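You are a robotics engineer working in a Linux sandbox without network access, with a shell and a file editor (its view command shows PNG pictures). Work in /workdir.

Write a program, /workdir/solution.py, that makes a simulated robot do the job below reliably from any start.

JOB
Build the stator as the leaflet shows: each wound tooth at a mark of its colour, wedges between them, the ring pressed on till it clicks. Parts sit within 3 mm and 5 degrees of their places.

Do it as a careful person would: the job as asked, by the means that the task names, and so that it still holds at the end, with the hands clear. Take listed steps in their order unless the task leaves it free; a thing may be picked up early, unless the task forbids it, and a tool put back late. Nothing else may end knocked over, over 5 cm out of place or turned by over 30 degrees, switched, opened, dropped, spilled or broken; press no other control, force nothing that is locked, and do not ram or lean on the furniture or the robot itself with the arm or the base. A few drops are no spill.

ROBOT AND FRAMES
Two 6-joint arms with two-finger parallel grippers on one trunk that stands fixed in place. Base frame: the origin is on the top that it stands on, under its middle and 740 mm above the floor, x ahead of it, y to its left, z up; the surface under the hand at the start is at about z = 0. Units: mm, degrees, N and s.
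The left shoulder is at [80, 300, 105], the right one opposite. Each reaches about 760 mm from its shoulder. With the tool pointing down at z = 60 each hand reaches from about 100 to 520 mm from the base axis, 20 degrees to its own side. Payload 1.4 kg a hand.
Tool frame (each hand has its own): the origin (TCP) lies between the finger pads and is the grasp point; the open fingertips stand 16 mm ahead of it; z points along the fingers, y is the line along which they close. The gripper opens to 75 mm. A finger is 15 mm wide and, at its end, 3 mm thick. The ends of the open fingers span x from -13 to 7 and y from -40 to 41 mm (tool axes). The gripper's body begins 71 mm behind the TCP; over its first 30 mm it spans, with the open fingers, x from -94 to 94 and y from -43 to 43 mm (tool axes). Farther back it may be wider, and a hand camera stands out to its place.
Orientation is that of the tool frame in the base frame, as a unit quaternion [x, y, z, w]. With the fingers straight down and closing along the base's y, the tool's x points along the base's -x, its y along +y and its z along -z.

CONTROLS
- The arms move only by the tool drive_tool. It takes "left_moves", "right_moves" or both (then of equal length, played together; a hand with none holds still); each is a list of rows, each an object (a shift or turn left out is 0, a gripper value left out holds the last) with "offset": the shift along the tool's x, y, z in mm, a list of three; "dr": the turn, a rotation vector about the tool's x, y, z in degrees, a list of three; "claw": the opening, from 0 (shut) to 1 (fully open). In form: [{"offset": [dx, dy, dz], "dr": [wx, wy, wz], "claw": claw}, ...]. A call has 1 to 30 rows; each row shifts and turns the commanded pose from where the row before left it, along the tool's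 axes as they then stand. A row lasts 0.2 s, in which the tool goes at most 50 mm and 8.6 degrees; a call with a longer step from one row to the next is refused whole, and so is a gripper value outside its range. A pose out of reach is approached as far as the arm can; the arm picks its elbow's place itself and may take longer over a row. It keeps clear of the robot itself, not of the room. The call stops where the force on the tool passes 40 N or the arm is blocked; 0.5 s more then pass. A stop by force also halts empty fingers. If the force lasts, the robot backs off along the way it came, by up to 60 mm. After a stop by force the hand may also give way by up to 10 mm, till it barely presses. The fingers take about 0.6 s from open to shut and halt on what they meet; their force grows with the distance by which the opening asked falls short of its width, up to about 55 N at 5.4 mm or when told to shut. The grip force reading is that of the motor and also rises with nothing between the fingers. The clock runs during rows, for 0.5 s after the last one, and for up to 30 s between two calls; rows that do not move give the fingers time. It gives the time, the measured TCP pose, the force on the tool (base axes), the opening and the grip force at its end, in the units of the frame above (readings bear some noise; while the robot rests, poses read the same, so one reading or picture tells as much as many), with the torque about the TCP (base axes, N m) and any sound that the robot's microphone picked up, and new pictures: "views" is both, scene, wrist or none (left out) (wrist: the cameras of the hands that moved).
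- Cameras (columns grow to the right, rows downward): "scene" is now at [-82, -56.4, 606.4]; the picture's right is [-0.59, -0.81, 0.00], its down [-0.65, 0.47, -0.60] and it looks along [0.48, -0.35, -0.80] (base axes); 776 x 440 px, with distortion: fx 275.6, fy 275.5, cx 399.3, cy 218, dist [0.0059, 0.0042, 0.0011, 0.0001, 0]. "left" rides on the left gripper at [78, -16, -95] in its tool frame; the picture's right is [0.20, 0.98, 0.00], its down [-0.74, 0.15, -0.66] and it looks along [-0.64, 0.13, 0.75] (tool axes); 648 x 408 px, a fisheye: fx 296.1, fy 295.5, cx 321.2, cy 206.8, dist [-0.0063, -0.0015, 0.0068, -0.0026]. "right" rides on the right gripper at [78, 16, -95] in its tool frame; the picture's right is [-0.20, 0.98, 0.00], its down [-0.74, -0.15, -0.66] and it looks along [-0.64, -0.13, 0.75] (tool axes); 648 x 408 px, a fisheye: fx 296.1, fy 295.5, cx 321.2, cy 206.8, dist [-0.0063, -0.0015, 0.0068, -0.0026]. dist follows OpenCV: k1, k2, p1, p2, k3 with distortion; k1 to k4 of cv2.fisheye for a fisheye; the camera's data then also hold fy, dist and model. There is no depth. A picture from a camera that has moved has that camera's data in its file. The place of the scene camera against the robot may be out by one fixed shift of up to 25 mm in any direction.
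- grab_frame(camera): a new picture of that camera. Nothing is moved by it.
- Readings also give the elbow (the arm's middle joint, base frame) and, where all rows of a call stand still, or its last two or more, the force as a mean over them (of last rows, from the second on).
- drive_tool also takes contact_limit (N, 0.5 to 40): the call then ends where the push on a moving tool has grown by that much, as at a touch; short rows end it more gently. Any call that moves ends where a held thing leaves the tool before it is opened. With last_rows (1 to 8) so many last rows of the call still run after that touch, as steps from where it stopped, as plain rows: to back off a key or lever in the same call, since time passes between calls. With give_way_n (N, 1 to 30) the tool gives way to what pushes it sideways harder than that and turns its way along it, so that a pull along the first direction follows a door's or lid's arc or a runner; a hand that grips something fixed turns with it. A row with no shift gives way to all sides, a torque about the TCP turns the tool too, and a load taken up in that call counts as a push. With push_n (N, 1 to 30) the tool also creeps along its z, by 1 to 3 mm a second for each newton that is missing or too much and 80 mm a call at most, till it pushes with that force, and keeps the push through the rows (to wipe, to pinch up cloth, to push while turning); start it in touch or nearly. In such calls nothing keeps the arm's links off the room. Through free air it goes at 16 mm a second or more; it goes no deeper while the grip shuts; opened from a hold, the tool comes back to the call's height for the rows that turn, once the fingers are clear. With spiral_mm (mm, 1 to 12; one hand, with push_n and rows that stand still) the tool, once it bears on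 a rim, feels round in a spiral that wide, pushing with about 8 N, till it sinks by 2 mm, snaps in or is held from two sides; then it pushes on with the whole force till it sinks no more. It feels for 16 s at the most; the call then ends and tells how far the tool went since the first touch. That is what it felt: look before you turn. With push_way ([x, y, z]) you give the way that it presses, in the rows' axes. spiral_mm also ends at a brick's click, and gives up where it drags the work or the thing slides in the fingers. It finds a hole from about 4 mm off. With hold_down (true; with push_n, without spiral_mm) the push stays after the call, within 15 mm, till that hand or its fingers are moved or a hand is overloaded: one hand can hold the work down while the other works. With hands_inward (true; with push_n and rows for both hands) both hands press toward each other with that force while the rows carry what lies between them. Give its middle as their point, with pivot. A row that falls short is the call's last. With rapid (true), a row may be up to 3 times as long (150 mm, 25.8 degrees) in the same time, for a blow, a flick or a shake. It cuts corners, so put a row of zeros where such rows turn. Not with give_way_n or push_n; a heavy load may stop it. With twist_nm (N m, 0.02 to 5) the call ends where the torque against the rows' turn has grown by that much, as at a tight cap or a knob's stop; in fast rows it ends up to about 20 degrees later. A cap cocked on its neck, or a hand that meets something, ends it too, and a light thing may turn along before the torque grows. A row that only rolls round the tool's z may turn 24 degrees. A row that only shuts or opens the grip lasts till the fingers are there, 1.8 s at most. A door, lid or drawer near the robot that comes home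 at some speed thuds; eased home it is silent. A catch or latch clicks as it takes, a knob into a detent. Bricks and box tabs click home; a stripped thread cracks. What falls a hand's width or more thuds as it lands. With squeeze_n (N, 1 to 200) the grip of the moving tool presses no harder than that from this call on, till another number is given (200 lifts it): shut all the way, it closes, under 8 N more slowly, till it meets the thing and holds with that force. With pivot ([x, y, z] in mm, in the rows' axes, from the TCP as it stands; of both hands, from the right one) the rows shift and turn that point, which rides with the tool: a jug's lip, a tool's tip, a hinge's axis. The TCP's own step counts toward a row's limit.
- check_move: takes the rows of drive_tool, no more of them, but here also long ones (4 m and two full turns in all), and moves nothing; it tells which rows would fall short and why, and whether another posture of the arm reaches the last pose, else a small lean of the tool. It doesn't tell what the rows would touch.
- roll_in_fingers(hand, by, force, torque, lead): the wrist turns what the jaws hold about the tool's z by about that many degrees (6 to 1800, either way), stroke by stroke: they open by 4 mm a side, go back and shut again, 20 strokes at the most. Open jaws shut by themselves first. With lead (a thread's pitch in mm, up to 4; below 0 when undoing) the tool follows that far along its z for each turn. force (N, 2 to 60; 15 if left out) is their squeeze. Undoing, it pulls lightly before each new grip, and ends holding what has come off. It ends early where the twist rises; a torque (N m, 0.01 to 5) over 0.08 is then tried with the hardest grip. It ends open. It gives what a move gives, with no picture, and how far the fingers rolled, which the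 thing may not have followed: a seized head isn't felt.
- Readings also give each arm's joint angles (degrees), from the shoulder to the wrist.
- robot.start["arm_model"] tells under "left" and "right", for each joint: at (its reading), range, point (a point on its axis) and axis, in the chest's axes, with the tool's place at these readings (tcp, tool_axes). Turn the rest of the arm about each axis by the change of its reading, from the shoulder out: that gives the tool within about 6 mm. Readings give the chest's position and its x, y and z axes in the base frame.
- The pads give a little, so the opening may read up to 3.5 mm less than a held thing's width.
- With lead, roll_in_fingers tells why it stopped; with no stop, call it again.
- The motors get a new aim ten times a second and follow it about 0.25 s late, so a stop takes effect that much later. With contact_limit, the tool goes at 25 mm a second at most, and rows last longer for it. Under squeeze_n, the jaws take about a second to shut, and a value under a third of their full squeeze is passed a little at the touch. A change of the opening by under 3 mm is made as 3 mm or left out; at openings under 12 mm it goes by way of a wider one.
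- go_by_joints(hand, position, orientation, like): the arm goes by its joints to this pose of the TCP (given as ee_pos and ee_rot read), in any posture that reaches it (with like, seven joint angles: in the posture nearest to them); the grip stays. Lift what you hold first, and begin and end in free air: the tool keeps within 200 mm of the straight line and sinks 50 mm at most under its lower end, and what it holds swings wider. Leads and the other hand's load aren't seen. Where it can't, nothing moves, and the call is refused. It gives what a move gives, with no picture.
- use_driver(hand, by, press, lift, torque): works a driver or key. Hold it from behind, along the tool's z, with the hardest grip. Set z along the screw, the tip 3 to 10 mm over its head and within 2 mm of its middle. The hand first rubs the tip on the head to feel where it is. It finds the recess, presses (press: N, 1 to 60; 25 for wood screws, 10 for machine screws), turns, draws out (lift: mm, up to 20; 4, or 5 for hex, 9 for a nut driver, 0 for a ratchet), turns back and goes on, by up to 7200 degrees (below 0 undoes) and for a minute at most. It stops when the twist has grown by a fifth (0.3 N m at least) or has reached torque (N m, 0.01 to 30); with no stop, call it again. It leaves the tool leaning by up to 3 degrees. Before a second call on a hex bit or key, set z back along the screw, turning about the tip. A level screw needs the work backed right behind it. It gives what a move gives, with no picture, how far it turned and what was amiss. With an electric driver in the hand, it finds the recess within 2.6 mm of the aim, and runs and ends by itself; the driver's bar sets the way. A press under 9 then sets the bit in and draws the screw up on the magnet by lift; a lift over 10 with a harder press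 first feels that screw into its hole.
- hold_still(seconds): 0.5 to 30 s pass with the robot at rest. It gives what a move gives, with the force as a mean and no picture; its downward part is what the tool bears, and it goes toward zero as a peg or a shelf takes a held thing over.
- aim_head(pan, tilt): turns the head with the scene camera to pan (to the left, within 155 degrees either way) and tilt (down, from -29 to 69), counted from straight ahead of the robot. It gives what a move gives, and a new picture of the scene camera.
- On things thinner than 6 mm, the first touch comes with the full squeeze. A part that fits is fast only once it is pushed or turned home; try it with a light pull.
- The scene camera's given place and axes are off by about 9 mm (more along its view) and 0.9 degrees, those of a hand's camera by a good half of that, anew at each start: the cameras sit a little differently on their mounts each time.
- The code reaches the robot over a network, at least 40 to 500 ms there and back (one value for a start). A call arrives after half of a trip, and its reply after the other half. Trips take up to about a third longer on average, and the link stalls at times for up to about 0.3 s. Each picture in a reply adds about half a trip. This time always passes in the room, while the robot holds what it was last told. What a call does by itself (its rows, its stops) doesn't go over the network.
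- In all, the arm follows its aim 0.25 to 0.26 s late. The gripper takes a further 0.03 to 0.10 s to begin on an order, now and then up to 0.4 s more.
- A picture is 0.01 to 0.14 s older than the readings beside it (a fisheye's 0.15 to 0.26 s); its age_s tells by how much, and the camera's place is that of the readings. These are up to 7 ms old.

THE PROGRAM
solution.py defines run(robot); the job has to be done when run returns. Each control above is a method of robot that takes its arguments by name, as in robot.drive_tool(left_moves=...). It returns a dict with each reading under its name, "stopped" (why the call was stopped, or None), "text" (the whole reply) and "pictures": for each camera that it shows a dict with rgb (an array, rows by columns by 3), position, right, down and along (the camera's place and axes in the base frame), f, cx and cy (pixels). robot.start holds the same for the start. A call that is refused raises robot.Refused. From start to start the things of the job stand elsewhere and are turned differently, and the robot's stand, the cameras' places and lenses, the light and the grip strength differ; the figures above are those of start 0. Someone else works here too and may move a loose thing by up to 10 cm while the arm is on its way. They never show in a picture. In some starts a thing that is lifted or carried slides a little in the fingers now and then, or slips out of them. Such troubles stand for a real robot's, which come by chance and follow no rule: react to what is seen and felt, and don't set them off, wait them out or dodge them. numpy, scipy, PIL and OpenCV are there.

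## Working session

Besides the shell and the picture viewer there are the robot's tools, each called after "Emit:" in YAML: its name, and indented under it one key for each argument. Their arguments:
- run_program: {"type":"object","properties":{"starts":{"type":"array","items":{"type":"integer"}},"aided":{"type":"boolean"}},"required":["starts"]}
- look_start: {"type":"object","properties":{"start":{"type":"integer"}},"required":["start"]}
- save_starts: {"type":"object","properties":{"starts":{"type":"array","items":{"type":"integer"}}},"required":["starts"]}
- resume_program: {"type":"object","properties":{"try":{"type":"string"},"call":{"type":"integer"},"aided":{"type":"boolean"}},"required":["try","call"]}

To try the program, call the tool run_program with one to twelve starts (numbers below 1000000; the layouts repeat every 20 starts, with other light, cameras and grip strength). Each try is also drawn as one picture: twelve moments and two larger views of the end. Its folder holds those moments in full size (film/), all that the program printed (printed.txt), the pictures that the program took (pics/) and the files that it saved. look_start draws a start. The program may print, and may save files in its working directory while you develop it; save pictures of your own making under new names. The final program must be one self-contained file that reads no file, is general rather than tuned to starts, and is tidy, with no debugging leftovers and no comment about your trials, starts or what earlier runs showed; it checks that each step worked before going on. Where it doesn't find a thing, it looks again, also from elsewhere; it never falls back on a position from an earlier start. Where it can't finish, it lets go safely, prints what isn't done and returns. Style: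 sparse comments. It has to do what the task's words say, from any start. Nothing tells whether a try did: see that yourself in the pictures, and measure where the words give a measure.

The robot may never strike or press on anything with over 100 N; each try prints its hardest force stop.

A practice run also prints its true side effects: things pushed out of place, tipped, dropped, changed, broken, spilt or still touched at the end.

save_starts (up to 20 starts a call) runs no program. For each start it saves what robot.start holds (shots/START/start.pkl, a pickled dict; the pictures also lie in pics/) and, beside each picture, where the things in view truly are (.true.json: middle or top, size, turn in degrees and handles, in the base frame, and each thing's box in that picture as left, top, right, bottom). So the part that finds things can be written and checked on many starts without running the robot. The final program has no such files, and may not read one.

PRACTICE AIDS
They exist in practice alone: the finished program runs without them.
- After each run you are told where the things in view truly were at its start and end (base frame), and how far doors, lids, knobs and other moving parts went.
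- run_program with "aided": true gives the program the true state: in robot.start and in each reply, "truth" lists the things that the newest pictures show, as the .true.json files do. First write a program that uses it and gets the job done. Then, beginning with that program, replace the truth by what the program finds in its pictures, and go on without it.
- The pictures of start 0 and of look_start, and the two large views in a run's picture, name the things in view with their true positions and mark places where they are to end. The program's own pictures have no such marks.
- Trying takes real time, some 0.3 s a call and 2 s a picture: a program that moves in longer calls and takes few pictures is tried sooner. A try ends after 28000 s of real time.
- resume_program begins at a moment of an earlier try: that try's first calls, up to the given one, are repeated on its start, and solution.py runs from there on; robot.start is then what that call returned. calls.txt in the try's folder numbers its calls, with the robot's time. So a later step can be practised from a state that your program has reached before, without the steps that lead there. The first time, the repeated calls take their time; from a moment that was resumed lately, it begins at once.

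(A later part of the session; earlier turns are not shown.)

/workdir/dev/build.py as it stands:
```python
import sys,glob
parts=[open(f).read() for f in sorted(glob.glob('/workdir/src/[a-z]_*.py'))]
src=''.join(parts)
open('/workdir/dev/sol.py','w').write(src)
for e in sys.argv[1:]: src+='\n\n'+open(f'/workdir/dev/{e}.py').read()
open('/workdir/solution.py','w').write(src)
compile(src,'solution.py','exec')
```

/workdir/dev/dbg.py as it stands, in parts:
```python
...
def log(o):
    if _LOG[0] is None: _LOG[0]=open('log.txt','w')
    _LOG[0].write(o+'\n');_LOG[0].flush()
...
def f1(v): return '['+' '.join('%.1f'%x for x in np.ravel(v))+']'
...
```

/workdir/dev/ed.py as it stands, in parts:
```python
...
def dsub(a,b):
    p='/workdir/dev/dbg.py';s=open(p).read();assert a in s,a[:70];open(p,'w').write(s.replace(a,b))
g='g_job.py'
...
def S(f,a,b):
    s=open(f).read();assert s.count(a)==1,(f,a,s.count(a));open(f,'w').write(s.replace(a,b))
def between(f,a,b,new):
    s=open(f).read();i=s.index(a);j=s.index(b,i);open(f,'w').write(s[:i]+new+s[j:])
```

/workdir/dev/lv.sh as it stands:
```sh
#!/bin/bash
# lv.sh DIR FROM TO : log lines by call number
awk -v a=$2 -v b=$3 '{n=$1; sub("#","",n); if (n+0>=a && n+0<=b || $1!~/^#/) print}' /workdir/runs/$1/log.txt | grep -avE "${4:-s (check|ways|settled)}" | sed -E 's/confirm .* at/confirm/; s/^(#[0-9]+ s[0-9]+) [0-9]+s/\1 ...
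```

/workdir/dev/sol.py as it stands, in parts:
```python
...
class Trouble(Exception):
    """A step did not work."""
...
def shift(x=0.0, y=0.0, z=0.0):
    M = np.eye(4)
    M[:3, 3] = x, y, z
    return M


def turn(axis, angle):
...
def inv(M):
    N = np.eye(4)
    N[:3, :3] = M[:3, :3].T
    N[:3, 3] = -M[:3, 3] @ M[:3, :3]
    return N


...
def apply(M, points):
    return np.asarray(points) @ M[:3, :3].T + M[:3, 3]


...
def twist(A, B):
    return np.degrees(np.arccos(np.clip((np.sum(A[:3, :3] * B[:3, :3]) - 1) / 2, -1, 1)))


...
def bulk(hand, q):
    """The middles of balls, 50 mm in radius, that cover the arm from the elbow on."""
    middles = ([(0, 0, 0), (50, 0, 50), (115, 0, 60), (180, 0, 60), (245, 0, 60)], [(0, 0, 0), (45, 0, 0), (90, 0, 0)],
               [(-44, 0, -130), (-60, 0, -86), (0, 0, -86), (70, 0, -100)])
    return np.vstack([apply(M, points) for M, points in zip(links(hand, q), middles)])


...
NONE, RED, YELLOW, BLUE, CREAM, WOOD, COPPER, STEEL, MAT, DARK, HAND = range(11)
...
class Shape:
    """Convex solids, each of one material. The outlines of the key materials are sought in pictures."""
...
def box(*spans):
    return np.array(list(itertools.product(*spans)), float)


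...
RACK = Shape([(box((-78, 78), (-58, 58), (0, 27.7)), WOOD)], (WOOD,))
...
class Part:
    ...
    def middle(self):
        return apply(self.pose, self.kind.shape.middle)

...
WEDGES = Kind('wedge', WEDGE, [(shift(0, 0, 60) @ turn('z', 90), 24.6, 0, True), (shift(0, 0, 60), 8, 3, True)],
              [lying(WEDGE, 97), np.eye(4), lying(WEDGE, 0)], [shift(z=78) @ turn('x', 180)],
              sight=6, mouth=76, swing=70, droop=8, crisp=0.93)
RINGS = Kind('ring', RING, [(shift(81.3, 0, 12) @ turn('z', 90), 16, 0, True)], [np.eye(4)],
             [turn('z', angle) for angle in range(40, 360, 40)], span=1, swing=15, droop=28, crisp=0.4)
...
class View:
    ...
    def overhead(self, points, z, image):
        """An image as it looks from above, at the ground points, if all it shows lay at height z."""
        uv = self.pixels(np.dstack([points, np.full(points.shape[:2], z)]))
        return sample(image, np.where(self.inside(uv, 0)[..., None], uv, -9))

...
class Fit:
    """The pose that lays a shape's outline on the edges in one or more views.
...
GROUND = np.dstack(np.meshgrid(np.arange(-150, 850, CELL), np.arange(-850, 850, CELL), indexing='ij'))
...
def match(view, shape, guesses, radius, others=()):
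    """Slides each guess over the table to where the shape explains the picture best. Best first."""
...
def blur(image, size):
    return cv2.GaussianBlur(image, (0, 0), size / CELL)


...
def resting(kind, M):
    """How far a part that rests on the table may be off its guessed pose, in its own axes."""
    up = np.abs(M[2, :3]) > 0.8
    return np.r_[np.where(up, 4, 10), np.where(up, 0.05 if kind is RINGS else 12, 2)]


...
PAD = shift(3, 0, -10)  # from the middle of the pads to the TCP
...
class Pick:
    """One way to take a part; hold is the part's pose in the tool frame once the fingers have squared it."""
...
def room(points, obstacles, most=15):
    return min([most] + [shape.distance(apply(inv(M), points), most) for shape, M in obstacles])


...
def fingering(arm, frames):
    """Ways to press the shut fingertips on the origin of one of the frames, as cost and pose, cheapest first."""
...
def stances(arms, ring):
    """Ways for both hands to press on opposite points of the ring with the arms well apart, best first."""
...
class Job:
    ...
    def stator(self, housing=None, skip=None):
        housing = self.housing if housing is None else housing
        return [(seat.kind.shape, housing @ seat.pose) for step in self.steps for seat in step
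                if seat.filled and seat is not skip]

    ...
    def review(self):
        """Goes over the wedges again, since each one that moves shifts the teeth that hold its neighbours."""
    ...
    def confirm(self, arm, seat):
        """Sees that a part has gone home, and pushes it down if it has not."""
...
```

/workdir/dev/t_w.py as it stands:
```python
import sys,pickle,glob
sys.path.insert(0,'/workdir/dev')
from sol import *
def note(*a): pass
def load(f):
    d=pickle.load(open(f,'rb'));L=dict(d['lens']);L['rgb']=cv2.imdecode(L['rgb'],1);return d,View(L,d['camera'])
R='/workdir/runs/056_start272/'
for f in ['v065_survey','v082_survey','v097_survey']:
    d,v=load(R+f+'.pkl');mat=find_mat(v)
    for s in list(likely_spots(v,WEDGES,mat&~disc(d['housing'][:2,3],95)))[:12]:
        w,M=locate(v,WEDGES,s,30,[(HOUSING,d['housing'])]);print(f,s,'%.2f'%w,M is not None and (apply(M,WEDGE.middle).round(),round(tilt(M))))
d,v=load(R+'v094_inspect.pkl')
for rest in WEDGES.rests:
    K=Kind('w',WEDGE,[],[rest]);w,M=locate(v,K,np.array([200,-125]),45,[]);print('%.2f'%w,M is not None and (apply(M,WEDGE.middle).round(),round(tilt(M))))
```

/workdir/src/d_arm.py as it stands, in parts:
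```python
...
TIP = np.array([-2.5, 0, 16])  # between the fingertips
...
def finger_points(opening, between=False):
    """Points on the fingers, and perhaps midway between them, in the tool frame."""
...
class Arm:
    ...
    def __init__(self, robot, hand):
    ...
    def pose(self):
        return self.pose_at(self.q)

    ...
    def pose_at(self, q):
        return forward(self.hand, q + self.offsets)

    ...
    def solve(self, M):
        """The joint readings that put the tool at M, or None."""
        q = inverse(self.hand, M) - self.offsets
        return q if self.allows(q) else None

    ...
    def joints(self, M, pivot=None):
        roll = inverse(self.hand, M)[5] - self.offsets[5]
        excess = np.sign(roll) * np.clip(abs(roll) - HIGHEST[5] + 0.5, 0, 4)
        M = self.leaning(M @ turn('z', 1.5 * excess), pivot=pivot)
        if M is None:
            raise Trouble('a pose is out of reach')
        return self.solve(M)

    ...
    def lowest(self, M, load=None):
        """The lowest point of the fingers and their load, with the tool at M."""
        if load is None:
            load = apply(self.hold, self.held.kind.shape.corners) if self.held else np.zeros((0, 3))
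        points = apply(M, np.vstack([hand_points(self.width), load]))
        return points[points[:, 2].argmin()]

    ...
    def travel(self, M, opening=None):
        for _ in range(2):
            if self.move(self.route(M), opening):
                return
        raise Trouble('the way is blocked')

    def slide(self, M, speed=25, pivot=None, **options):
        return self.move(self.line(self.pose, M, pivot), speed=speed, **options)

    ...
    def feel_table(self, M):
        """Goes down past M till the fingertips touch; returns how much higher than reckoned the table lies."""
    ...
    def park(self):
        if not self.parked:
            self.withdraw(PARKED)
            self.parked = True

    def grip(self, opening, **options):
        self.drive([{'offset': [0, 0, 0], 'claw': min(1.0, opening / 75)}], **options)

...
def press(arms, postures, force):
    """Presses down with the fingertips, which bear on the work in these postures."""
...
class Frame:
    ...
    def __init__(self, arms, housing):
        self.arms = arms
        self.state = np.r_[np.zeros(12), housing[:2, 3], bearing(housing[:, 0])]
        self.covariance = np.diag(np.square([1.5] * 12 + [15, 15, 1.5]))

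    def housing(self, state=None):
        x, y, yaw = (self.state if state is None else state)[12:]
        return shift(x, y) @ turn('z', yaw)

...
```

```bash
cd /workdir && cat > dev/t_r.py <<'E'
import sys,pickle,glob,re
import numpy as np
def radial(T):
    te=np.array([x['centre'][:2] for x in T if 'tooth' in x['name'] and abs(x['centre'][2]-42)<2])
    return te
for R in sys.argv[1:]:
    fs=sorted(glob.glob(f'/workdir/runs/{R}/v*_confirm.pkl'))[-3:]+sorted(glob.glob(f'/workdir/runs/{R}/v*_ring.pkl'))
    print(R)
    for f in fs:
        T=pickle.load(open(f,'rb'))['truth'];te=radial(T)
        if len(te)<9: print('  ',f[-16:],'teeth',len(te));continue
        c=te.mean(0);W=[x for x in T if 'wedge' in x['name']]
        print('  ',f[-16:],' '.join('%4d:%+.1f'%(a,r) for a,r in sorted((round(np.degrees(np.arctan2(*(np.array(x['centre'][:2])-c)[::-1]))/5)*5,np.linalg.norm(x['centre'][:2]-c)-57.4) for x in W)))
E
python dev/t_r.py 056_start232 056_start266; for s in 232 266; do bash dev/lv.sh 056_start$s 682 800 "check|confirm" 170 | grep -av "plan\|inspect\|closer" | tail -22; done; grep -a " end " runs/05[046]_start*/log.txt | sed -E 's/runs\/(.*)\/log.*wedge/\1/' | awk '{print $1,$3,$9}' | tr '\n' ';'
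```

```text
056_start232
   v122_confirm.pkl -160:+1.1  -40:+0.4    0:+0.7   40:-0.8   80:+1.1  120:+0.9  160:-1.9
   v123_confirm.pkl -160:+1.1  -40:+0.4    0:+0.7   40:-0.8   80:+1.1  120:+0.9  160:-1.9
   v124_confirm.pkl -160:+1.1  -40:+0.4    0:+0.7   40:-0.8   80:+1.1  120:+0.9  160:-1.9
   32/v133_ring.pkl -160:+0.9  -40:+0.6    0:+0.9   40:+0.1   80:-0.8  120:+0.8  160:-2.1
   32/v134_ring.pkl -160:+1.0  -40:+0.5    0:+1.8   40:+2.9   80:+2.2  120:+0.9  160:-2.0
056_start266
   v097_confirm.pkl -160:-0.3 -120:+0.2  -80:+0.4  -40:+0.1   80:-0.4  120:+1.3  160:+0.1
   v098_confirm.pkl -160:-0.3 -120:+0.2  -80:+0.4  -40:+0.1   80:-0.4  120:+1.3  160:+0.1
   v099_confirm.pkl -160:-0.3 -120:+0.2  -80:+0.4  -40:+0.1   80:-0.4  120:+1.3  160:+0.1
   66/v105_ring.pkl -160:-0.2 -120:+2.5  -80:+0.4  -40:+0.0   80:-0.4  120:+1.4  160:+0.2
   66/v106_ring.pkl -160:-0.2 -120:+2.5  -80:+0.4  -40:+0.0   80:-0.4  120:+1.4  160:+0.2
#711 s129 sight 0.56 dhold [0.1 0.2 -0.2 -0.0 -0.1 -0.6] H 0.98 dH [-0.4 1.7 -1.2]
#712 s129 settled 1 [0.0 -0.1 -1.6] [-1.3 1.4 -0.8]
#713 s129 down depth 0.1 of 6.9 nose [-0.6 -1.1] rot [0.4 0.1 -0.5] F [-1.1 1.4 8.1]
   #714 the left tool went since the first touch: [-0.7, -1.9, -3.4]
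#714 s129 down depth 0.7 of 6.9 nose [-0.1 0.1] rot [0.0 -2.8 1.5] F [1.1 4.6 8.8]
#716 s130 sight 0.56 dhold [-0.4 -0.5 -2.4 -2.2 1.3 -3.3] H 0.90 dH [0.3 2.8 -1.4]
#717 s130 settled 0 [0.6 0.1 2.8] [1.9 0.2 1.4]
#718 s131 sight 0.57 dhold [-0.1 0.1 -0.1 -0.1 -0.1 -0.6] H 0.94 dH [0.0 2.0 -1.2]
#720 s132 sight 0.62 dhold [0.0 0.0 -0.2 0.1 -0.0 0.0] H 0.97 dH [0.2 2.3 -1.6]
#720 s132 settled 0 [-0.1 0.0 1.7] [0.8 0.9 0.2]
#721 s132 down depth 5.3 of 6.9 nose [0.6 -0.7] rot [-0.1 -0.6 0.2] F [0.0 1.7 1.6]
#726 s133 ring 0.93 0.70 at [-1.1 -0.4 0.8 -0.2 0.2 0.0] dH [-0.9 -1.2 0.2]
#729 s133 settled 1 [0.5 -0.2 -0.4] [3.1 0.2 0.4]
#729 s133 stance left 10.03 [2.7 22.8 85.1 78.6 -8.6 -44.3] [78.6 21.3 19.6]
#731 s134 ring 0.66 0.64 at [0.4 -0.7 -1.2 0.3 -0.4 0.0] dH [-2.5 -1.3 -2.2]
#734 s134 settled 1 [1.1 -0.1 -0.1] [2.8 4.1 3.1]
#734 s134 stance right 13.81 [53.5 49.0 44.9 73.0 1.9 -99.3] [-78.0 -22.8 19.9]
#735 s134 press 1 [1.7 1.4 2.3 -2.1 -1.6 2.5] [0.8 0.0 3.8 -2.1 -4.2 2.1] None
#736 s134 press 4 [2.2 -0.7 2.2 0.0 0.4 5.7] [2.3 -1.4 2.7 -1.2 -2.3 5.3] None
   #737 heard: snap
#737 s134 press 8 [2.2 0.4 0.7 2.8 -0.3 10.1] [0.8 -1.7 0.8 2.5 2.2 11.2] snap
#743 s134 end filled [3, 3, 3, 9, 1] clicked True t 1364  tooth min [-0.6 -0.7 0.0 0.1 0.0] max [0.2 0.7 0.0 1.1 0.0] wedge min [-2.0 -0.6 0.0 -0.9 0.0] max [2.9 0.5 0.0 
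#691 s101 settled 1 [0.7 0.4 1.2] [3.4 -0.3 -0.8]
#692 s101 grip w 15.4 off [-1.5 0.2 -0.5]
#696 s102 sight 0.77 dhold [0.7 1.5 -1.0 -0.5 -0.3 0.8] H 0.85 dH [0.5 4.7 0.5]
#701 s102 settled 4 [-0.1 0.2 -0.8] [1.1 1.4 -0.3]
#702 s103 sight 0.65 dhold [0.1 0.1 -0.4 0.3 0.1 -0.0] H 0.94 dH [-2.3 0.2 -0.4]
#704 s104 sight 0.63 dhold [-0.0 0.1 -0.1 -0.0 -0.0 0.9] H 0.99 dH [-2.7 -0.4 -1.1]
#705 s104 settled 1 [-0.4 0.5 -0.2] [-1.3 -0.5 -0.2]
#706 s104 down depth 1.6 of 5.7 nose [0.9 -1.5] rot [0.1 -0.1 -0.1] F [-0.8 0.7 3.8]
   #707 the right tool went since the first touch: [0.3, -0.6, -5.3]
#707 s104 down depth 5.6 of 5.7 nose [1.7 -0.3] rot [1.1 -1.6 1.6] F [-5.3 5.3 10.4]
   #709 right hand out of reach, approached as far as the arm can: row 1 (row 1: the arm can't take that pose from this posture; short by 0.0 mm and 3.0 degrees)
#714 s105 ring 0.83 0.87 at [-0.5 -0.8 -2.7 0.2 0.1 -0.0] dH [1.9 0.7 -0.7]
#717 s105 settled 1 [-0.5 -0.7 0.8] [3.7 -1.6 1.3]
#717 s105 stance left 10.66 [-32.6 45.1 50.8 79.7 -14.4 32.2] [80.6 -0.5 20.8]
#719 s106 ring 0.98 0.71 at [1.4 -0.7 0.3 0.2 0.1 -0.0] dH [0.8 -0.7 -1.5]
#722 s106 settled 1 [-0.9 0.4 -0.3] [1.4 0.2 0.1]
#722 s106 stance right 9.76 [26.9 8.4 103.4 60.4 6.3 -26.0] [-81.7 1.7 19.7]
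#723 s106 press 1 [0.5 0.5 3.5 3.5 -2.2 7.4] [-0.1 -1.2 2.5 -0.2 -0.4 5.2] None
#724 s106 press 4 [-0.4 -0.7 2.8 0.2 0.8 6.4] [-0.5 -1.0 2.0 0.9 -0.1 8.1] None
   #725 heard: snap
#725 s106 press 8 [0.9 1.1 0.5 -0.6 -0.1 9.7] [-1.1 -0.5 0.3 -0.4 -1.5 11.6] snap
#731 s106 end filled [3, 3, 3, 9, 1] clicked True t 895  tooth min [-0.8 -0.6 0.0 0.3 0.0] max [0.5 0.5 0.0 2.3 0.0] wedge min [-0.4 -0.5 0.0 0.3 0.0] max [2.5 0.3 0.0 2.
050_start140 [-0.7 [0.7;runs/050_start143/log.txt: right as;runs/050_start143/log.txt:#102 206s short:;runs/050_start143/log.txt:#110 208s short:;runs/050_start143/log.txt:#112 208s short:;runs/050_start143/log.txt:#124 211s short:;runs/050_start143/log.txt:#132 213s short:;runs/050_start143/log.txt:#138 214s short:;runs/050_start143/log.txt:#149 217s short:;runs/050_start143/log.txt:#153 218s short:;runs/050_start143/log.txt:#162 220s short:;050_start143 [-0.8 [1.3;runs/050_start161/log.txt: right as;runs/050_start161/log.txt: right as;runs/050_start161/log.txt: right as;runs/050_start161/log.txt:#593 729s short:;runs/050_start161/log.txt: right as;050_start161 [-1.4 [1.6;050_start162 [-5.6 [1.4;runs/050_start164/log.txt:#263 278s short:;runs/050_start164/log.txt:#284 284s short:;runs/050_start164/log.txt:#292 289s short:;050_start164 [-1.4 [0.6;050_start165 [-1.3 [0.8;runs/050_start169/log.txt:#115 190s short:;runs/050_start169/log.txt:#116 190s short:;runs/050_start169/log.txt:#117 190s short:;runs/050_start169/log.txt:#125 193s short:;runs/050_start169/log.txt:#129 195s short:;runs/050_start169/log.txt:#138 198s short:;runs/050_start169/log.txt:#139 198s short:;runs/050_start169/log.txt:#182 213s short:;runs/050_start169/log.txt:#183 213s short:;runs/050_start169/log.txt:#186 214s short:;runs/050_start169/log.txt:#188 215s short:;runs/050_start169/log.txt:#191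 216s short:;runs/050_start169/log.txt:#192 216s short:;runs/050_start169/log.txt:#193 217s short:;runs/050_start169/log.txt:#322 272s short:;runs/050_start169/log.txt:#355 284s short:;runs/050_start169/log.txt:#358 285s short:;runs/050_start169/log.txt:#360 286s short:;runs/050_start169/log.txt:#362 286s short:;runs/050_start169/log.txt:#363 287s short:;runs/050_start169/log.txt:#372 290s short:;runs/050_start169/log.txt:#374 291s short:;runs/050_start169/log.txt:#387 295s short:;runs/050_start169/log.txt:#546 355s short:;runs/050_start169/log.txt:#704 416s short:;runs/050_start169/log.txt: left as;runs/050_start169/log.txt:#1152 889s short:;runs/050_start169/log.txt:#1153 889s short:;050_start169 [-1.4 [1.3;050_start170 [-1.2 [1.9;runs/050_start171/log.txt:#133 221s short:;runs/050_start171/log.txt:#159 232s short:;runs/050_start171/log.txt:#168 238s short:;runs/050_start171/log.txt:#179 243s short:;runs/050_start171/log.txt:#187 246s short:;runs/050_start171/log.txt:#189 246s short:;runs/050_start171/log.txt:#199 251s short:;runs/050_start171/log.txt:#201 251s short:;050_start171 [-0.3 [1.0;runs/050_start173/log.txt:#411 622s short:;050_start173 [-1.4 [2.4;runs/050_start176/log.txt:#167 246s short:;runs/050_start176/log.txt:#169 248s short:;runs/050_start176/log.txt:#170 249s short:;runs/050_start176/log.txt:#171 249s short:;runs/050_start176/log.txt:#173 250s short:;runs/050_start176/log.txt:#174 250s short:;runs/050_start176/log.txt:#175 250s short:;runs/050_start176/log.txt:#178 251s short:;runs/050_start176/log.txt:#185 253s short:;runs/050_start176/log.txt:#240 285s short:;runs/050_start176/log.txt:#241 285s short:;runs/050_start176/log.txt:#242 285s short:;050_start176 [-1.5 [1.5;runs/050_start178/log.txt:#31 87s short:;050_start178 [-1.1 [0.7;054_start220 [-0.8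 [1.4;runs/054_start223/log.txt: right as;runs/054_start223/log.txt:#109 224s short:;runs/054_start223/log.txt:#118 227s short:;runs/054_start223/log.txt:#120 227s short:;runs/054_start223/log.txt:#130 230s short:;runs/054_start223/log.txt:#140 233s short:;runs/054_start223/log.txt:#142 234s short:;runs/054_start223/log.txt:#154 237s short:;runs/054_start223/log.txt:#159 238s short:;runs/054_start223/log.txt:#171 241s short:;runs/054_start223/log.txt:#181 244s short:;runs/054_start223/log.txt:#195 249s short:;runs/054_start223/log.txt:#200 251s short:;runs/054_start223/log.txt:#209 254s short:;runs/054_start223/log.txt:#210 254s short:;runs/054_start223/log.txt:#220 256s short:;runs/054_start223/log.txt:#240 262s short:;runs/054_start223/log.txt:#242 263s short:;runs/054_start223/log.txt:#245 264s short:;runs/054_start223/log.txt:#246 264s short:;runs/054_start223/log.txt:#249 265s short:;runs/054_start223/log.txt:#257 267s short:;runs/054_start223/log.txt:#259 268s short:;runs/054_start223/log.txt:#262 269s short:;runs/054_start223/log.txt:#265 270s short:;runs/054_start223/log.txt:#268 271s short:;runs/054_start223/log.txt:#270 271s short:;runs/054_start223/log.txt:#274 272s short:;runs/054_start223/log.txt:#279 273s short:;runs/054_start223/log.txt:#281 274s short:;runs/054_start223/log.txt:#282 274s short:;runs/054_start223/log.txt:#285 275s short:;runs/054_start223/log.txt:#286 275s short:;runs/054_start223/log.txt:#295 278s short:;runs/054_start223/log.txt:#300 279s short:;runs/054_start223/log.txt:#304 280s short:;runs/054_start223/log.txt:#305 281s short:;runs/054_start223/log.txt:#309 282s short:;runs/054_start223/log.txt:#313 283s short:;runs/054_start223/log.txt:#315 284s short:;runs/054_start223/log.txt:#317 284s short:;runs/054_start223/log.txt:#332 292s short:;runs/054_start223/log.txt:#341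 294s short:;runs/054_start223/log.txt:#343 294s short:;runs/054_start223/log.txt:#355 298s short:;runs/054_start223/log.txt:#362 300s short:;runs/054_start223/log.txt:#364 300s short:;runs/054_start223/log.txt:#378 304s short:;runs/054_start223/log.txt:#383 305s short:;runs/054_start223/log.txt:#391 307s short:;runs/054_start223/log.txt:#404 310s short:;runs/054_start223/log.txt:#418 314s short:;runs/054_start223/log.txt:#425 316s short:;runs/054_start223/log.txt:#432 318s short:;runs/054_start223/log.txt:#433 319s short:;runs/054_start223/log.txt:#442 321s short:;runs/054_start223/log.txt:#461 326s short:;runs/054_start223/log.txt:#463 327s short:;runs/054_start223/log.txt:#464 327s short:;runs/054_start223/log.txt:#468 328s short:;runs/054_start223/log.txt:#472 330s short:;runs/054_start223/log.txt:#474 330s short:;runs/054_start223/log.txt:#478 331s short:;runs/054_start223/log.txt:#1161 999s 9,;054_start225 [-1.5 [2.0;runs/054_start227/log.txt:#31 68s short:;runs/054_start227/log.txt:#32 69s short:;runs/054_start227/log.txt:#33 69s short:;runs/054_start227/log.txt:#35 70s short:;runs/054_start227/log.txt:#38 71s short:;runs/054_start227/log.txt:#39 72s short:;runs/054_start227/log.txt:#40 72s short:;runs/054_start227/log.txt:#41 72s short:;runs/054_start227/log.txt:#44 73s short:;054_start227 [-1.2 [0.9;runs/054_start228/log.txt: left as;054_start228 [-1.5 [2.0;runs/054_start229/log.txt:#129 196s short:;runs/054_start229/log.txt:#133 197s short:;runs/054_start229/log.txt:#143 201s short:;runs/054_start229/log.txt:#146 202s short:;runs/054_start229/log.txt:#196 220s short:;runs/054_start229/log.txt:#198 220s short:;runs/054_start229/log.txt:#204 223s short:;runs/054_start229/log.txt:#207 224s short:;runs/054_start229/log.txt:#208 224s short:;runs/054_start229/log.txt:#209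 224s short:;runs/054_start229/log.txt:#215 234s short:;runs/054_start229/log.txt:#216 235s short:;runs/054_start229/log.txt:#217 235s short:;runs/054_start229/log.txt:#218 235s short:;runs/054_start229/log.txt:#222 237s short:;runs/054_start229/log.txt:#223 237s short:;runs/054_start229/log.txt:#225 238s short:;runs/054_start229/log.txt:#226 238s short:;runs/054_start229/log.txt:#227 239s short:;runs/054_start229/log.txt:#231 240s short:;runs/054_start229/log.txt:#232 241s short:;runs/054_start229/log.txt:#233 241s short:;runs/054_start229/log.txt:#235 242s short:;runs/054_start229/log.txt:#237 242s short:;runs/054_start229/log.txt:#239 243s short:;runs/054_start229/log.txt:#240 243s short:;runs/054_start229/log.txt:#241 244s short:;runs/054_start229/log.txt:#242 244s short:;runs/054_start229/log.txt:#243 244s short:;runs/054_start229/log.txt:#245 245s short:;runs/054_start229/log.txt:#246 245s short:;runs/054_start229/log.txt:#247 246s short:;runs/054_start229/log.txt:#248 246s short:;runs/054_start229/log.txt:#249 246s short:;runs/054_start229/log.txt:#258 249s short:;runs/054_start229/log.txt:#260 250s short:;runs/054_start229/log.txt:#266 252s short:;runs/054_start229/log.txt:#269 253s short:;runs/054_start229/log.txt:#277 258s short:;runs/054_start229/log.txt:#278 258s short:;runs/054_start229/log.txt:#279 258s short:;runs/054_start229/log.txt:#280 259s short:;runs/054_start229/log.txt:#284 261s short:;runs/054_start229/log.txt:#285 261s short:;runs/054_start229/log.txt:#287 262s short:;runs/054_start229/log.txt:#288 262s short:;runs/054_start229/log.txt:#289 263s short:;runs/054_start229/log.txt:#293 264s short:;runs/054_start229/log.txt:#294 264s short:;runs/054_start229/log.txt:#295 265s short:;runs/054_start229/log.txt:#297 266s short:;runs/054_start229/log.txt:#299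 266s short:;runs/054_start229/log.txt:#301 267s short:;runs/054_start229/log.txt:#302 268s short:;runs/054_start229/log.txt:#303 268s short:;runs/054_start229/log.txt:#304 268s short:;runs/054_start229/log.txt:#305 269s short:;runs/054_start229/log.txt:#307 270s short:;runs/054_start229/log.txt:#308 270s short:;runs/054_start229/log.txt:#309 270s short:;runs/054_start229/log.txt:#310 271s short:;runs/054_start229/log.txt:#311 271s short:;runs/054_start229/log.txt:#320 274s short:;runs/054_start229/log.txt:#322 275s short:;runs/054_start229/log.txt:#328 276s short:;runs/054_start229/log.txt:#338 282s short:;runs/054_start229/log.txt:#371 300s short:;runs/054_start229/log.txt:#372 300s short:;runs/054_start229/log.txt:#373 300s short:;runs/054_start229/log.txt:#374 301s short:;runs/054_start229/log.txt:#375 301s short:;runs/054_start229/log.txt:#376 301s short:;runs/054_start229/log.txt:#379 302s short:;runs/054_start229/log.txt:#380 303s short:;runs/054_start229/log.txt:#381 303s short:;runs/054_start229/log.txt:#382 303s short:;runs/054_start229/log.txt:#383 303s short:;runs/054_start229/log.txt:#384 304s short:;runs/054_start229/log.txt:#385 304s short:;runs/054_start229/log.txt:#386 304s short:;runs/054_start229/log.txt:#387 305s short:;runs/054_start229/log.txt:#388 305s short:;runs/054_start229/log.txt:#389 305s short:;runs/054_start229/log.txt:#390 306s short:;runs/054_start229/log.txt:#392 306s short:;runs/054_start229/log.txt:#393 306s short:;runs/054_start229/log.txt:#394 307s short:;runs/054_start229/log.txt:#395 307s short:;runs/054_start229/log.txt:#396 307s short:;runs/054_start229/log.txt:#397 307s short:;runs/054_start229/log.txt:#398 308s short:;runs/054_start229/log.txt:#399 308s short:;runs/054_start229/log.txt:#400 308s short:;runs/054_start229/log.txt:#402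 309s short:;runs/054_start229/log.txt:#403 309s short:;runs/054_start229/log.txt:#404 310s short:;runs/054_start229/log.txt:#405 310s short:;runs/054_start229/log.txt:#406 310s short:;runs/054_start229/log.txt:#407 310s short:;runs/054_start229/log.txt:#409 311s short:;runs/054_start229/log.txt:#414 313s short:;runs/054_start229/log.txt:#415 313s short:;runs/054_start229/log.txt:#416 313s short:;runs/054_start229/log.txt:#418 314s short:;runs/054_start229/log.txt:#421 315s short:;runs/054_start229/log.txt:#422 315s short:;runs/054_start229/log.txt:#423 316s short:;runs/054_start229/log.txt:#424 316s short:;runs/054_start229/log.txt:#425 316s short:;runs/054_start229/log.txt:#426 317s short:;runs/054_start229/log.txt:#427 317s short:;runs/054_start229/log.txt:#428 317s short:;runs/054_start229/log.txt:#429 317s short:;runs/054_start229/log.txt:#430 318s short:;runs/054_start229/log.txt:#431 318s short:;runs/054_start229/log.txt:#432 318s short:;runs/054_start229/log.txt:#433 319s short:;runs/054_start229/log.txt:#434 319s short:;runs/054_start229/log.txt:#435 320s short:;runs/054_start229/log.txt:#436 320s short:;runs/054_start229/log.txt:#437 320s short:;runs/054_start229/log.txt:#438 321s short:;runs/054_start229/log.txt:#441 322s short:;runs/054_start229/log.txt:#442 322s short:;runs/054_start229/log.txt:#443 323s short:;runs/054_start229/log.txt:#444 323s short:;runs/054_start229/log.txt:#445 324s short:;runs/054_start229/log.txt:#446 324s short:;runs/054_start229/log.txt:#447 324s short:;runs/054_start229/log.txt:#448 325s short:;runs/054_start229/log.txt:#449 325s short:;runs/054_start229/log.txt:#450 325s short:;runs/054_start229/log.txt:#451 326s short:;runs/054_start229/log.txt:#452 326s short:;runs/054_start229/log.txt:#454 327s short:;runs/054_start229/log.txt:#455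 327s short:;runs/054_start229/log.txt:#456 327s short:;runs/054_start229/log.txt:#457 328s short:;runs/054_start229/log.txt:#458 328s short:;runs/054_start229/log.txt:#459 328s short:;runs/054_start229/log.txt:#460 329s short:;runs/054_start229/log.txt:#461 329s short:;runs/054_start229/log.txt:#462 329s short:;runs/054_start229/log.txt:#464 330s short:;runs/054_start229/log.txt:#465 330s short:;runs/054_start229/log.txt:#466 330s short:;runs/054_start229/log.txt:#467 331s short:;runs/054_start229/log.txt:#468 331s short:;runs/054_start229/log.txt:#469 331s short:;runs/054_start229/log.txt:#471 332s short:;runs/054_start229/log.txt:#476 333s short:;runs/054_start229/log.txt:#477 334s short:;runs/054_start229/log.txt:#478 334s short:;runs/054_start229/log.txt:#480 335s short:;runs/054_start229/log.txt:#483 335s short:;runs/054_start229/log.txt:#484 336s short:;runs/054_start229/log.txt:#485 336s short:;runs/054_start229/log.txt:#486 336s short:;runs/054_start229/log.txt:#494 341s short:;runs/054_start229/log.txt:#648 403s short:;runs/054_start229/log.txt:#679 414s short:;runs/054_start229/log.txt:#682 414s short:;runs/054_start229/log.txt:#685 416s short:;runs/054_start229/log.txt:#687 417s short:;runs/054_start229/log.txt:#688 417s short:;runs/054_start229/log.txt:#698 420s short:;runs/054_start229/log.txt:#699 420s short:;runs/054_start229/log.txt:#712 424s short:;runs/054_start229/log.txt:#861 477s short:;runs/054_start229/log.txt:#867 479s short:;runs/054_start229/log.txt:#881 484s short:;runs/054_start229/log.txt:#890 487s short:;runs/054_start229/log.txt:#907 496s short:;runs/054_start229/log.txt:#910 497s short:;runs/054_start229/log.txt:#914 498s short:;runs/054_start229/log.txt:#917 499s short:;runs/054_start229/log.txt:#920 500s short:;runs/054_start229/log.txt:#921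 500s short:;runs/054_start229/log.txt:#922 501s short:;runs/054_start229/log.txt:#926 502s short:;runs/054_start229/log.txt:#931 503s short:;runs/054_start229/log.txt:#959 512s short:;runs/054_start229/log.txt:#969 516s short:;runs/054_start229/log.txt:#972 517s short:;runs/054_start229/log.txt:#976 518s short:;runs/054_start229/log.txt:#979 519s short:;runs/054_start229/log.txt:#982 520s short:;runs/054_start229/log.txt:#983 520s short:;runs/054_start229/log.txt:#984 521s short:;runs/054_start229/log.txt:#988 522s short:;runs/054_start229/log.txt:#993 524s short:;runs/054_start229/log.txt:#1023 535s short:;runs/054_start229/log.txt:#1091 574s short:;runs/054_start229/log.txt:#1094 575s short:;runs/054_start229/log.txt:#1099 577s short:;runs/054_start229/log.txt:#1101 577s short:;runs/054_start229/log.txt:#1108 580s short:;runs/054_start229/log.txt:#1109 580s short:;runs/054_start229/log.txt:#1111 581s short:;runs/054_start229/log.txt:#1112 581s short:;runs/054_start229/log.txt:#1244 629s short:;runs/054_start229/log.txt:#1398 684s short:;runs/054_start229/log.txt:#1402 685s short:;runs/054_start229/log.txt:#1552 744s short:;runs/054_start229/log.txt:#1583 754s short:;runs/054_start229/log.txt:#1586 755s short:;runs/054_start229/log.txt:#1589 756s short:;runs/054_start229/log.txt:#1591 757s short:;runs/054_start229/log.txt:#1592 757s short:;runs/054_start229/log.txt:#1603 760s short:;runs/054_start229/log.txt:#1604 760s short:;runs/054_start229/log.txt:#1616 764s short:;runs/054_start229/log.txt: left as;054_start229 [-0.4 [1.0;runs/054_start232/log.txt:#68 187s short:;054_start232 [-1.3 [1.5;054_start234 [-0.7 [1.2;054_start235 [-1.2 [1.7;runs/054_start237/log.txt:#315 523s short:;runs/054_start237/log.txt:#316 523s short:;054_start237 [-0.9 [0.9;054_start238 [-0.3 [1.1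;runs/054_start239/log.txt:#120 249s short:;runs/054_start239/log.txt:#121 249s short:;runs/054_start239/log.txt:#122 249s short:;054_start239 [-1.4 [1.6;runs/056_start229/log.txt:#121 231s short:;runs/056_start229/log.txt:#128 234s short:;runs/056_start229/log.txt:#132 235s short:;runs/056_start229/log.txt:#134 236s short:;runs/056_start229/log.txt:#141 238s short:;runs/056_start229/log.txt:#144 239s short:;runs/056_start229/log.txt:#196 257s short:;runs/056_start229/log.txt:#199 259s short:;runs/056_start229/log.txt:#202 260s short:;runs/056_start229/log.txt:#204 260s short:;runs/056_start229/log.txt:#207 261s short:;runs/056_start229/log.txt:#208 262s short:;runs/056_start229/log.txt:#210 263s short:;runs/056_start229/log.txt:#229 278s short:;runs/056_start229/log.txt:#235 281s short:;runs/056_start229/log.txt:#236 281s short:;runs/056_start229/log.txt:#238 282s short:;runs/056_start229/log.txt:#239 282s short:;runs/056_start229/log.txt:#247 286s short:;runs/056_start229/log.txt:#259 290s short:;runs/056_start229/log.txt:#275 297s short:;runs/056_start229/log.txt:#291 304s short:;runs/056_start229/log.txt:#297 308s short:;runs/056_start229/log.txt:#298 309s short:;runs/056_start229/log.txt:#300 310s short:;runs/056_start229/log.txt:#301 310s short:;runs/056_start229/log.txt:#309 313s short:;runs/056_start229/log.txt:#321 318s short:;runs/056_start229/log.txt:#336 325s short:;runs/056_start229/log.txt:#337 325s short:;runs/056_start229/log.txt:#361 335s short:;runs/056_start229/log.txt:#368 337s short:;runs/056_start229/log.txt:#371 338s short:;runs/056_start229/log.txt: left as;056_start229 [-0.8 [0.5;056_start232 [-2.0 [2.9;runs/056_start261/log.txt: right as;runs/056_start261/log.txt:#33 82s short:;runs/056_start261/log.txt:#34 82s short:;runs/056_start261/log.txt:#129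 277s short:;runs/056_start261/log.txt: right as;runs/056_start261/log.txt: right as;runs/056_start261/log.txt: right as;056_start261 [-1.2 [1.6;056_start262 [-0.6 [1.2;runs/056_start264/log.txt:#205 346s short:;runs/056_start264/log.txt:#272 380s short:;runs/056_start264/log.txt:#273 380s short:;056_start264 [-0.4 [2.1;056_start266 [-0.4 [2.5;runs/056_start269/log.txt:#133 312s short:;runs/056_start269/log.txt:#135 313s short:;runs/056_start269/log.txt:#137 314s short:;runs/056_start269/log.txt:#140 315s short:;056_start269 [-1.2 [1.0;runs/056_start270/log.txt:#89 190s short:;056_start270 [-1.6 [1.7;runs/056_start271/log.txt:#60 90s short:;056_start271 [-1.2 [1.6;056_start272 [0.0 [315.7;runs/056_start273/log.txt:#333 576s short:;runs/056_start273/log.txt:#434 700s short:;056_start273 [-0.7 [1.8;056_start276 [-0.9 [1.5;
```

```bash
cd /workdir && cat dev/ed.py && cd dev && cat > e.py <<'E'
from ed import *
# parts know their lowest and highest point
S(B,'''    def overlaps(self, other):''','''    @property
    def heights(self):
        """Those of what it rests on and of its top."""
        z = apply(self.pose, self.kind.shape.corners)[:, 2]
        return max(0, z.min()), z.max()

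    @property
    def flat(self):
        return self.kind is WEDGES and abs(self.pose[2, 1]) > 0.9

    def overlaps(self, other):''')
S(B,"RACK = Shape([(box((-78, 78), (-58, 58), (0, 27.7)), WOOD)], (WOOD,))","RACK = Shape([(box((-78, 78), (-58, 58), (0, RACK_TOP)), WOOD)], (WOOD,))")
S(B,"RIM = 62.4\n","RIM, RACK_TOP = 62.4, 27.7\n")
# locate
between(E,"def locate(view","def likely_spots",'''def on_rack(spot, others, margin):
    return any(shape is RACK and (np.abs(apply(inv(M), (*spot[:2], 0))[:2]) < RACK.corners.max(0)[:2] + margin).all()
               for shape, M in others)


def locate(view, kind, spot, radius, others):
    """The likeliest pose of a loose part near a spot, and how well it explains the picture."""
    sharp = view.lens['model'] == 'fisheye'
    best, ends = (-1, None), kind.twins if kind.capped and sharp else [np.eye(4)]
    levels = (0, RACK_TOP) if kind is not RINGS and on_rack(spot, others, 25) else (0,)
    for level, rest in itertools.product(levels, kind.rests):
        poses = [shift(*spot[:2], level) @ turn('z', yaw) @ rest @ end for yaw in range(0, kind.span, 15) for end in ends]
        guesses = match(view, kind.shape, poses, radius, others)
        if guesses[0][0] < max(best[0] - 0.1, 0.08) and kind is not RINGS:
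            continue
        opposite = [g for g in guesses if g[1][:3, 0] @ guesses[0][1][:3, 0] < 0]
        for _, guess in guesses[:1] + opposite[:1]:
            spread, reaches = resting(kind, guess) * (1 if sharp else 0.5), (8, 5, 3, 2) if sharp else (3, 2)
            fit = Fit([(view, kind.shape)], guess, spread, others, reaches)
            ground = level * on_rack(apply(fit.pose, kind.shape.middle), others, 10)
            afloat = np.clip(abs(apply(fit.pose, kind.shape.corners)[:, 2].min() - ground) - 12, 0, 20) / 40
            inverted = 0.15 * (guess[2, 2] < -0.9)  # a bare foot looks much like a lying tooth's side
            worth = match(view, kind.shape, [fit.pose], 0, others)[0][0] * (0.6 + 0.5 * fit.score - afloat - inverted)
            if worth > best[0]:
                best = worth, shift(*fit.pose[:2, 3]) if kind is RINGS else fit.pose
        if best[0] > (0.45 if sharp else 0.33) and rest is kind.rests[0] and kind is not WEDGES:
            break
    return best[0] - 0.2 * (kind is WEDGES), best[1]  # pale wood passes for a wedge


''')
S(E,'''        region = region & (blur(view.overhead(GROUND, 0, view.maps[MAT]), 30) > 0.4)''','''        region = region & (blur(view.overhead(GROUND, 0, view.maps[MAT] + view.maps[WOOD]), 30) > 0.4)''')
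# arm
S(D,'''    def feel_table(self, M):
        """Goes down past M till the fingertips touch; returns how much higher than reckoned the table lies."""
        self.slide(M, 15)
        press([self], [self.joints(shift(z=-self.lowest(M)[2] - 4) @ M)], 4)
        height = self.lowest(self.pose)[2]
''','''    def touch_down(self, M, ground, speed):
        """Goes down past M till the fingertips touch; returns how much higher than reckoned the ground lies."""
        self.slide(M, speed)
        press([self], [self.joints(shift(z=ground - self.lowest(M)[2] - 4) @ M)], 4)
        height = self.lowest(self.pose)[2] - ground
''')
# planning
S(F,'''    def __init__(self, cost, arm, tool, hold, opening, width, final):
        self.cost, self.arm, self.tool, self.hold = cost, arm, tool, hold
        self.opening, self.width, self.final = opening, width, final
        self.way_out = []

    def like(self, other, within=12):
        return other is not None and self.arm is other.arm and twist(self.tool, other.tool) < within
''','''    def __init__(self, kind, cost, arm, tool, hold, opening, width, final):
        self.cost, self.arm, self.tool, self.hold = cost, arm, tool, hold
        self.opening, self.width, self.final = opening, width, final
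        self.middle, self.way_out = apply(hold, kind.shape.middle), []

    def like(self, other, within=12):
        return (other is not None and self.arm is other.arm and twist(self.tool, other.tool) < within
                and np.linalg.norm(self.middle - other.middle) < 2 * within)
''')
S(F,"found, floor = [], max(0, apply(part.pose, part.kind.shape.corners)[:, 2].min())","found, floor = [], part.heights[0]")
S(F,'''        pads = shift(z=max(0, floor + 1.5 - apply(pads @ PAD, points[:50])[:, 2].min())) @ pads
''','''        if part.flat:  # both fingertips have to reach the ground
            pads = pads @ turn('x', np.degrees(np.arctan(-pads[2, 1] / pads[2, 2])))
        pads = shift(z=max(-9 * part.flat, floor + 1.5 - apply(pads @ PAD, points[:50])[:, 2].min())) @ pads
''')
S(F,"            for skew in skews:\n","            for skew in (0,) if part.flat else skews:\n")
S(F,'''Pick(total, arm, tool, inv(pads @ PAD) @ part.pose, width + 15 + abs(skew) / 3, width,
                                      final and abs(swing) < part.kind.swing))''','''Pick(part.kind, total, arm, tool, inv(pads @ PAD) @ part.pose, width + 15 + abs(skew) / 3,
                                      width, final and abs(swing) < part.kind.swing))''')
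S(F,'''def stances(arms, ring):
    """Ways for both hands to press on opposite points of the ring with the arms well apart, best first."""
    found = []
''','''def stances(arms, ring, obstacles):
    """Ways for both hands to press on opposite points of the ring with the arms well apart, best first."""
    found, fingers = [], finger_points(0)
''')
S(F,'''            ways.append([(cost, M, bulk(arm.hand, arm.solve(M))) for cost, M in fingering(arm, frames)])
''','''            ways.append([(cost + (8 - room(apply(M, fingers), obstacles, 8)) ** 2 / 3, M, bulk(arm.hand, arm.solve(M)))
                         for cost, M in fingering(arm, frames)])
''')
# job
S(G,'''        arm, tool, top = pick.arm, pick.tool, apply(part.pose, part.kind.shape.corners)[:, 2].max()
''','''        arm, tool, (ground, top) = pick.arm, pick.tool, part.heights
''')
S(G,'''        if part.kind is RINGS:  # held too deep, a fingertip would rest on the housing
            tool = shift(z=arm.feel_table(tool)) @ tool
''','''        if part.flat:  # its thin edge would slide under a fingertip that is off the ground
            arm.touch_down(tool, ground, 8)
            return
        if part.kind is RINGS:  # held too deep, a fingertip would rest on the housing
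            tool = shift(z=arm.touch_down(tool, 0, 15)) @ tool
''')
S(G,'''        elif seat.kind is not RINGS:
            self.confirm(arm, seat)
''','''        elif seat.kind is RINGS:  # the inner finger brushes the teeth
            self.unreviewed = list(self.steps[3])
        else:
            self.confirm(arm, seat)
''')
S(G,'''        for arm in self.arms:
            arm.park()
        ring, postures = self.housing @ self.steps[-1][0].pose, []
        choices = stances(self.arms, ring)
''','''        self.review()
        for arm in self.arms:
            arm.park()
        ring, postures = self.housing @ self.steps[-1][0].pose, []
        choices = stances(self.arms, ring, self.stator(skip=self.steps[-1][0]))
''')
S(G,"            arm.travel(shift(z=20) @ tool, 40)\n","            arm.travel(arm.pose_at(arm.joints(shift(z=32) @ tool, apply(tool, TIP) + (0, 0, 32))), 40)\n")
S(G,"            frame = shift(*part.middle[:2], min(14, part.middle[2])) @ turn('z', heading)","            frame = shift(*part.middle[:2], min(part.heights[0] + 14, part.middle[2])) @ turn('z', heading)")
dsub("filled=[[s.filled for s in st] for st in job.steps],\n      arms=","filled=[[s.filled for s in st] for st in job.steps],fitters=[s.fitter and s.fitter.hand for s in job.steps[3]],\n      arms=")
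dsub("        for s,x in zip(st,f): s.filled=x\n","        for s,x in zip(st,f): s.filled=x\n    for s,h in zip(job.steps[3],d.get('fitters',['left']*9)): s.fitter=job.arms[h=='right']\n")
E
python e.py && cat > x_wdrop.py <<'E'
_take=Job.take
def take(self,part,seat,seats):
    racked=part.pocket is not None
    arm,goal=_take(self,part,seat,seats)
    n=9-len(self.pockets)
    if racked and part.kind is WEDGES and n in (2,5,8):
        k=int(abs(self.housing[0,3])*10)%3
        share=[0,0.12,0.35][(n//3+k)%3]
        if share: arm.slide(shift(*(self.housing[:2,3]-arm.pose[:2,3])*share)@arm.pose)
        arm.held=None;arm.grip(60);log('DROP %d share %.2f at %s'%(n,share,f1(arm.pose[:3,3])));raise Trouble('dropped')
    return arm,goal
Job.take=take
E
cd .. && python dev/build.py dbg x_wdrop && OMP_NUM_THREADS=1 python dev/t_w.py | awk '$0!~/ -[01]\./ && $0!~/ 0.0[0-9] /' | cut -c1-90; cat dev/lg.sh
```

```text
def sub(f,a,b,n=1):
    p='/workdir/src/'+f;s=open(p).read();assert s.count(a)>=1,(f,a[:70]);open(p,'w').write(s.replace(a,b) if n==0 else s.replace(a,b,n))
def dsub(a,b):
    p='/workdir/dev/dbg.py';s=open(p).read();assert a in s,a[:70];open(p,'w').write(s.replace(a,b))
g='g_job.py'
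A,B,C,D,E,F,G=['/workdir/src/'+n+'.py' for n in('a_geom','b_shapes','c_vision','d_arm','e_find','f_plan','g_job')]
def S(f,a,b):
    s=open(f).read();assert s.count(a)==1,(f,a,s.count(a));open(f,'w').write(s.replace(a,b))
def between(f,a,b,new):
    s=open(f).read();i=s.index(a);j=s.index(b,i);open(f,'w').write(s[:i]+new+s[j:])
v065_survey [312.  41.] 0.58 (array([311.,  47.,  11.]), 90)
v065_survey [234.  17.] 0.35 (array([205.,  12.,  39.]), 0)
v065_survey [309.  86.] 0.57 (array([315.,  48.,   3.]), 90)
v065_survey [189. 137.] 0.10 (array([150., 131.,  12.]), 90)
v082_survey [312.  47.] 0.58 (array([315.,  47.,   3.]), 90)
v082_survey [315.   2.] 0.21 (array([315.,  32.,   3.]), 90)
v097_survey [ 237. -148.] 0.48 (array([ 225., -138.,    4.]), 89)
v097_survey [ 201. -121.] 0.48 (array([ 225., -138.,    3.]), 89)
0.62 (array([ 264., -144.,    2.]), 91)
0.87 (array([ 194., -120.,   47.]), 2)
0.52 (array([ 262., -139.,    9.]), 90)
#!/bin/bash
# brief digest of the logs of a run number
for d in /workdir/runs/$1_start*; do echo "== $(basename $d) searches $(grep -ac 's search' $d/log.txt) regrips $(( $(grep -ac 's regrip' $d/log.txt) / 2 )) relays $(grep -aA1 -E 's (grip|plan)' $d/log.txt | grep -aE 's (grip|plan)' | grep -aB1 ' grip ' | grep -ac table) $(grep -a 'press ' $d/log.txt | tail -1 | cut -d' ' -f4,5)"; grep -aE "trouble|end filled|Error|File|pushed|   #" $d/log.txt | grep -av "heard: snap" | sed -E 's/^(#[0-9]+ s[0-9]+) [0-9]+s/\1/' | cut -c1-${2:-190} | head -${3:-12}; done
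```

```bash
cd /workdir/dev && cat > e.py <<'E'
from ed import *
S(F,'''        if part.flat:  # both fingertips have to reach the ground
            pads = pads @ turn('x', np.degrees(np.arctan(-pads[2, 1] / pads[2, 2])))
        pads = shift(z=max(-9 * part.flat, floor''','''        pads = shift(z=max(0, floor''')
S(F,"            for skew in (0,) if part.flat else skews:\n","            for skew in skews:\n")
S(F,"    found, floor = [], part.heights[0]\n","""    found, floor, pose = [], part.heights[0], part.pose
    if part.flat:  # both fingertips have to reach the ground
        pose, skews = pose @ turn('z', np.degrees(np.arctan(-pose[2, 0] / pose[2, 1]))), (0,)
""")
S(F,"        pads = part.pose @ twin @ frame","        pads = pose @ twin @ frame")
S(F,"inv(pads @ PAD) @ part.pose, width","inv(pads @ PAD) @ pose, width")
E
python e.py && cd .. && python dev/build.py dbg x_wdrop
```

```text
(no output)
```

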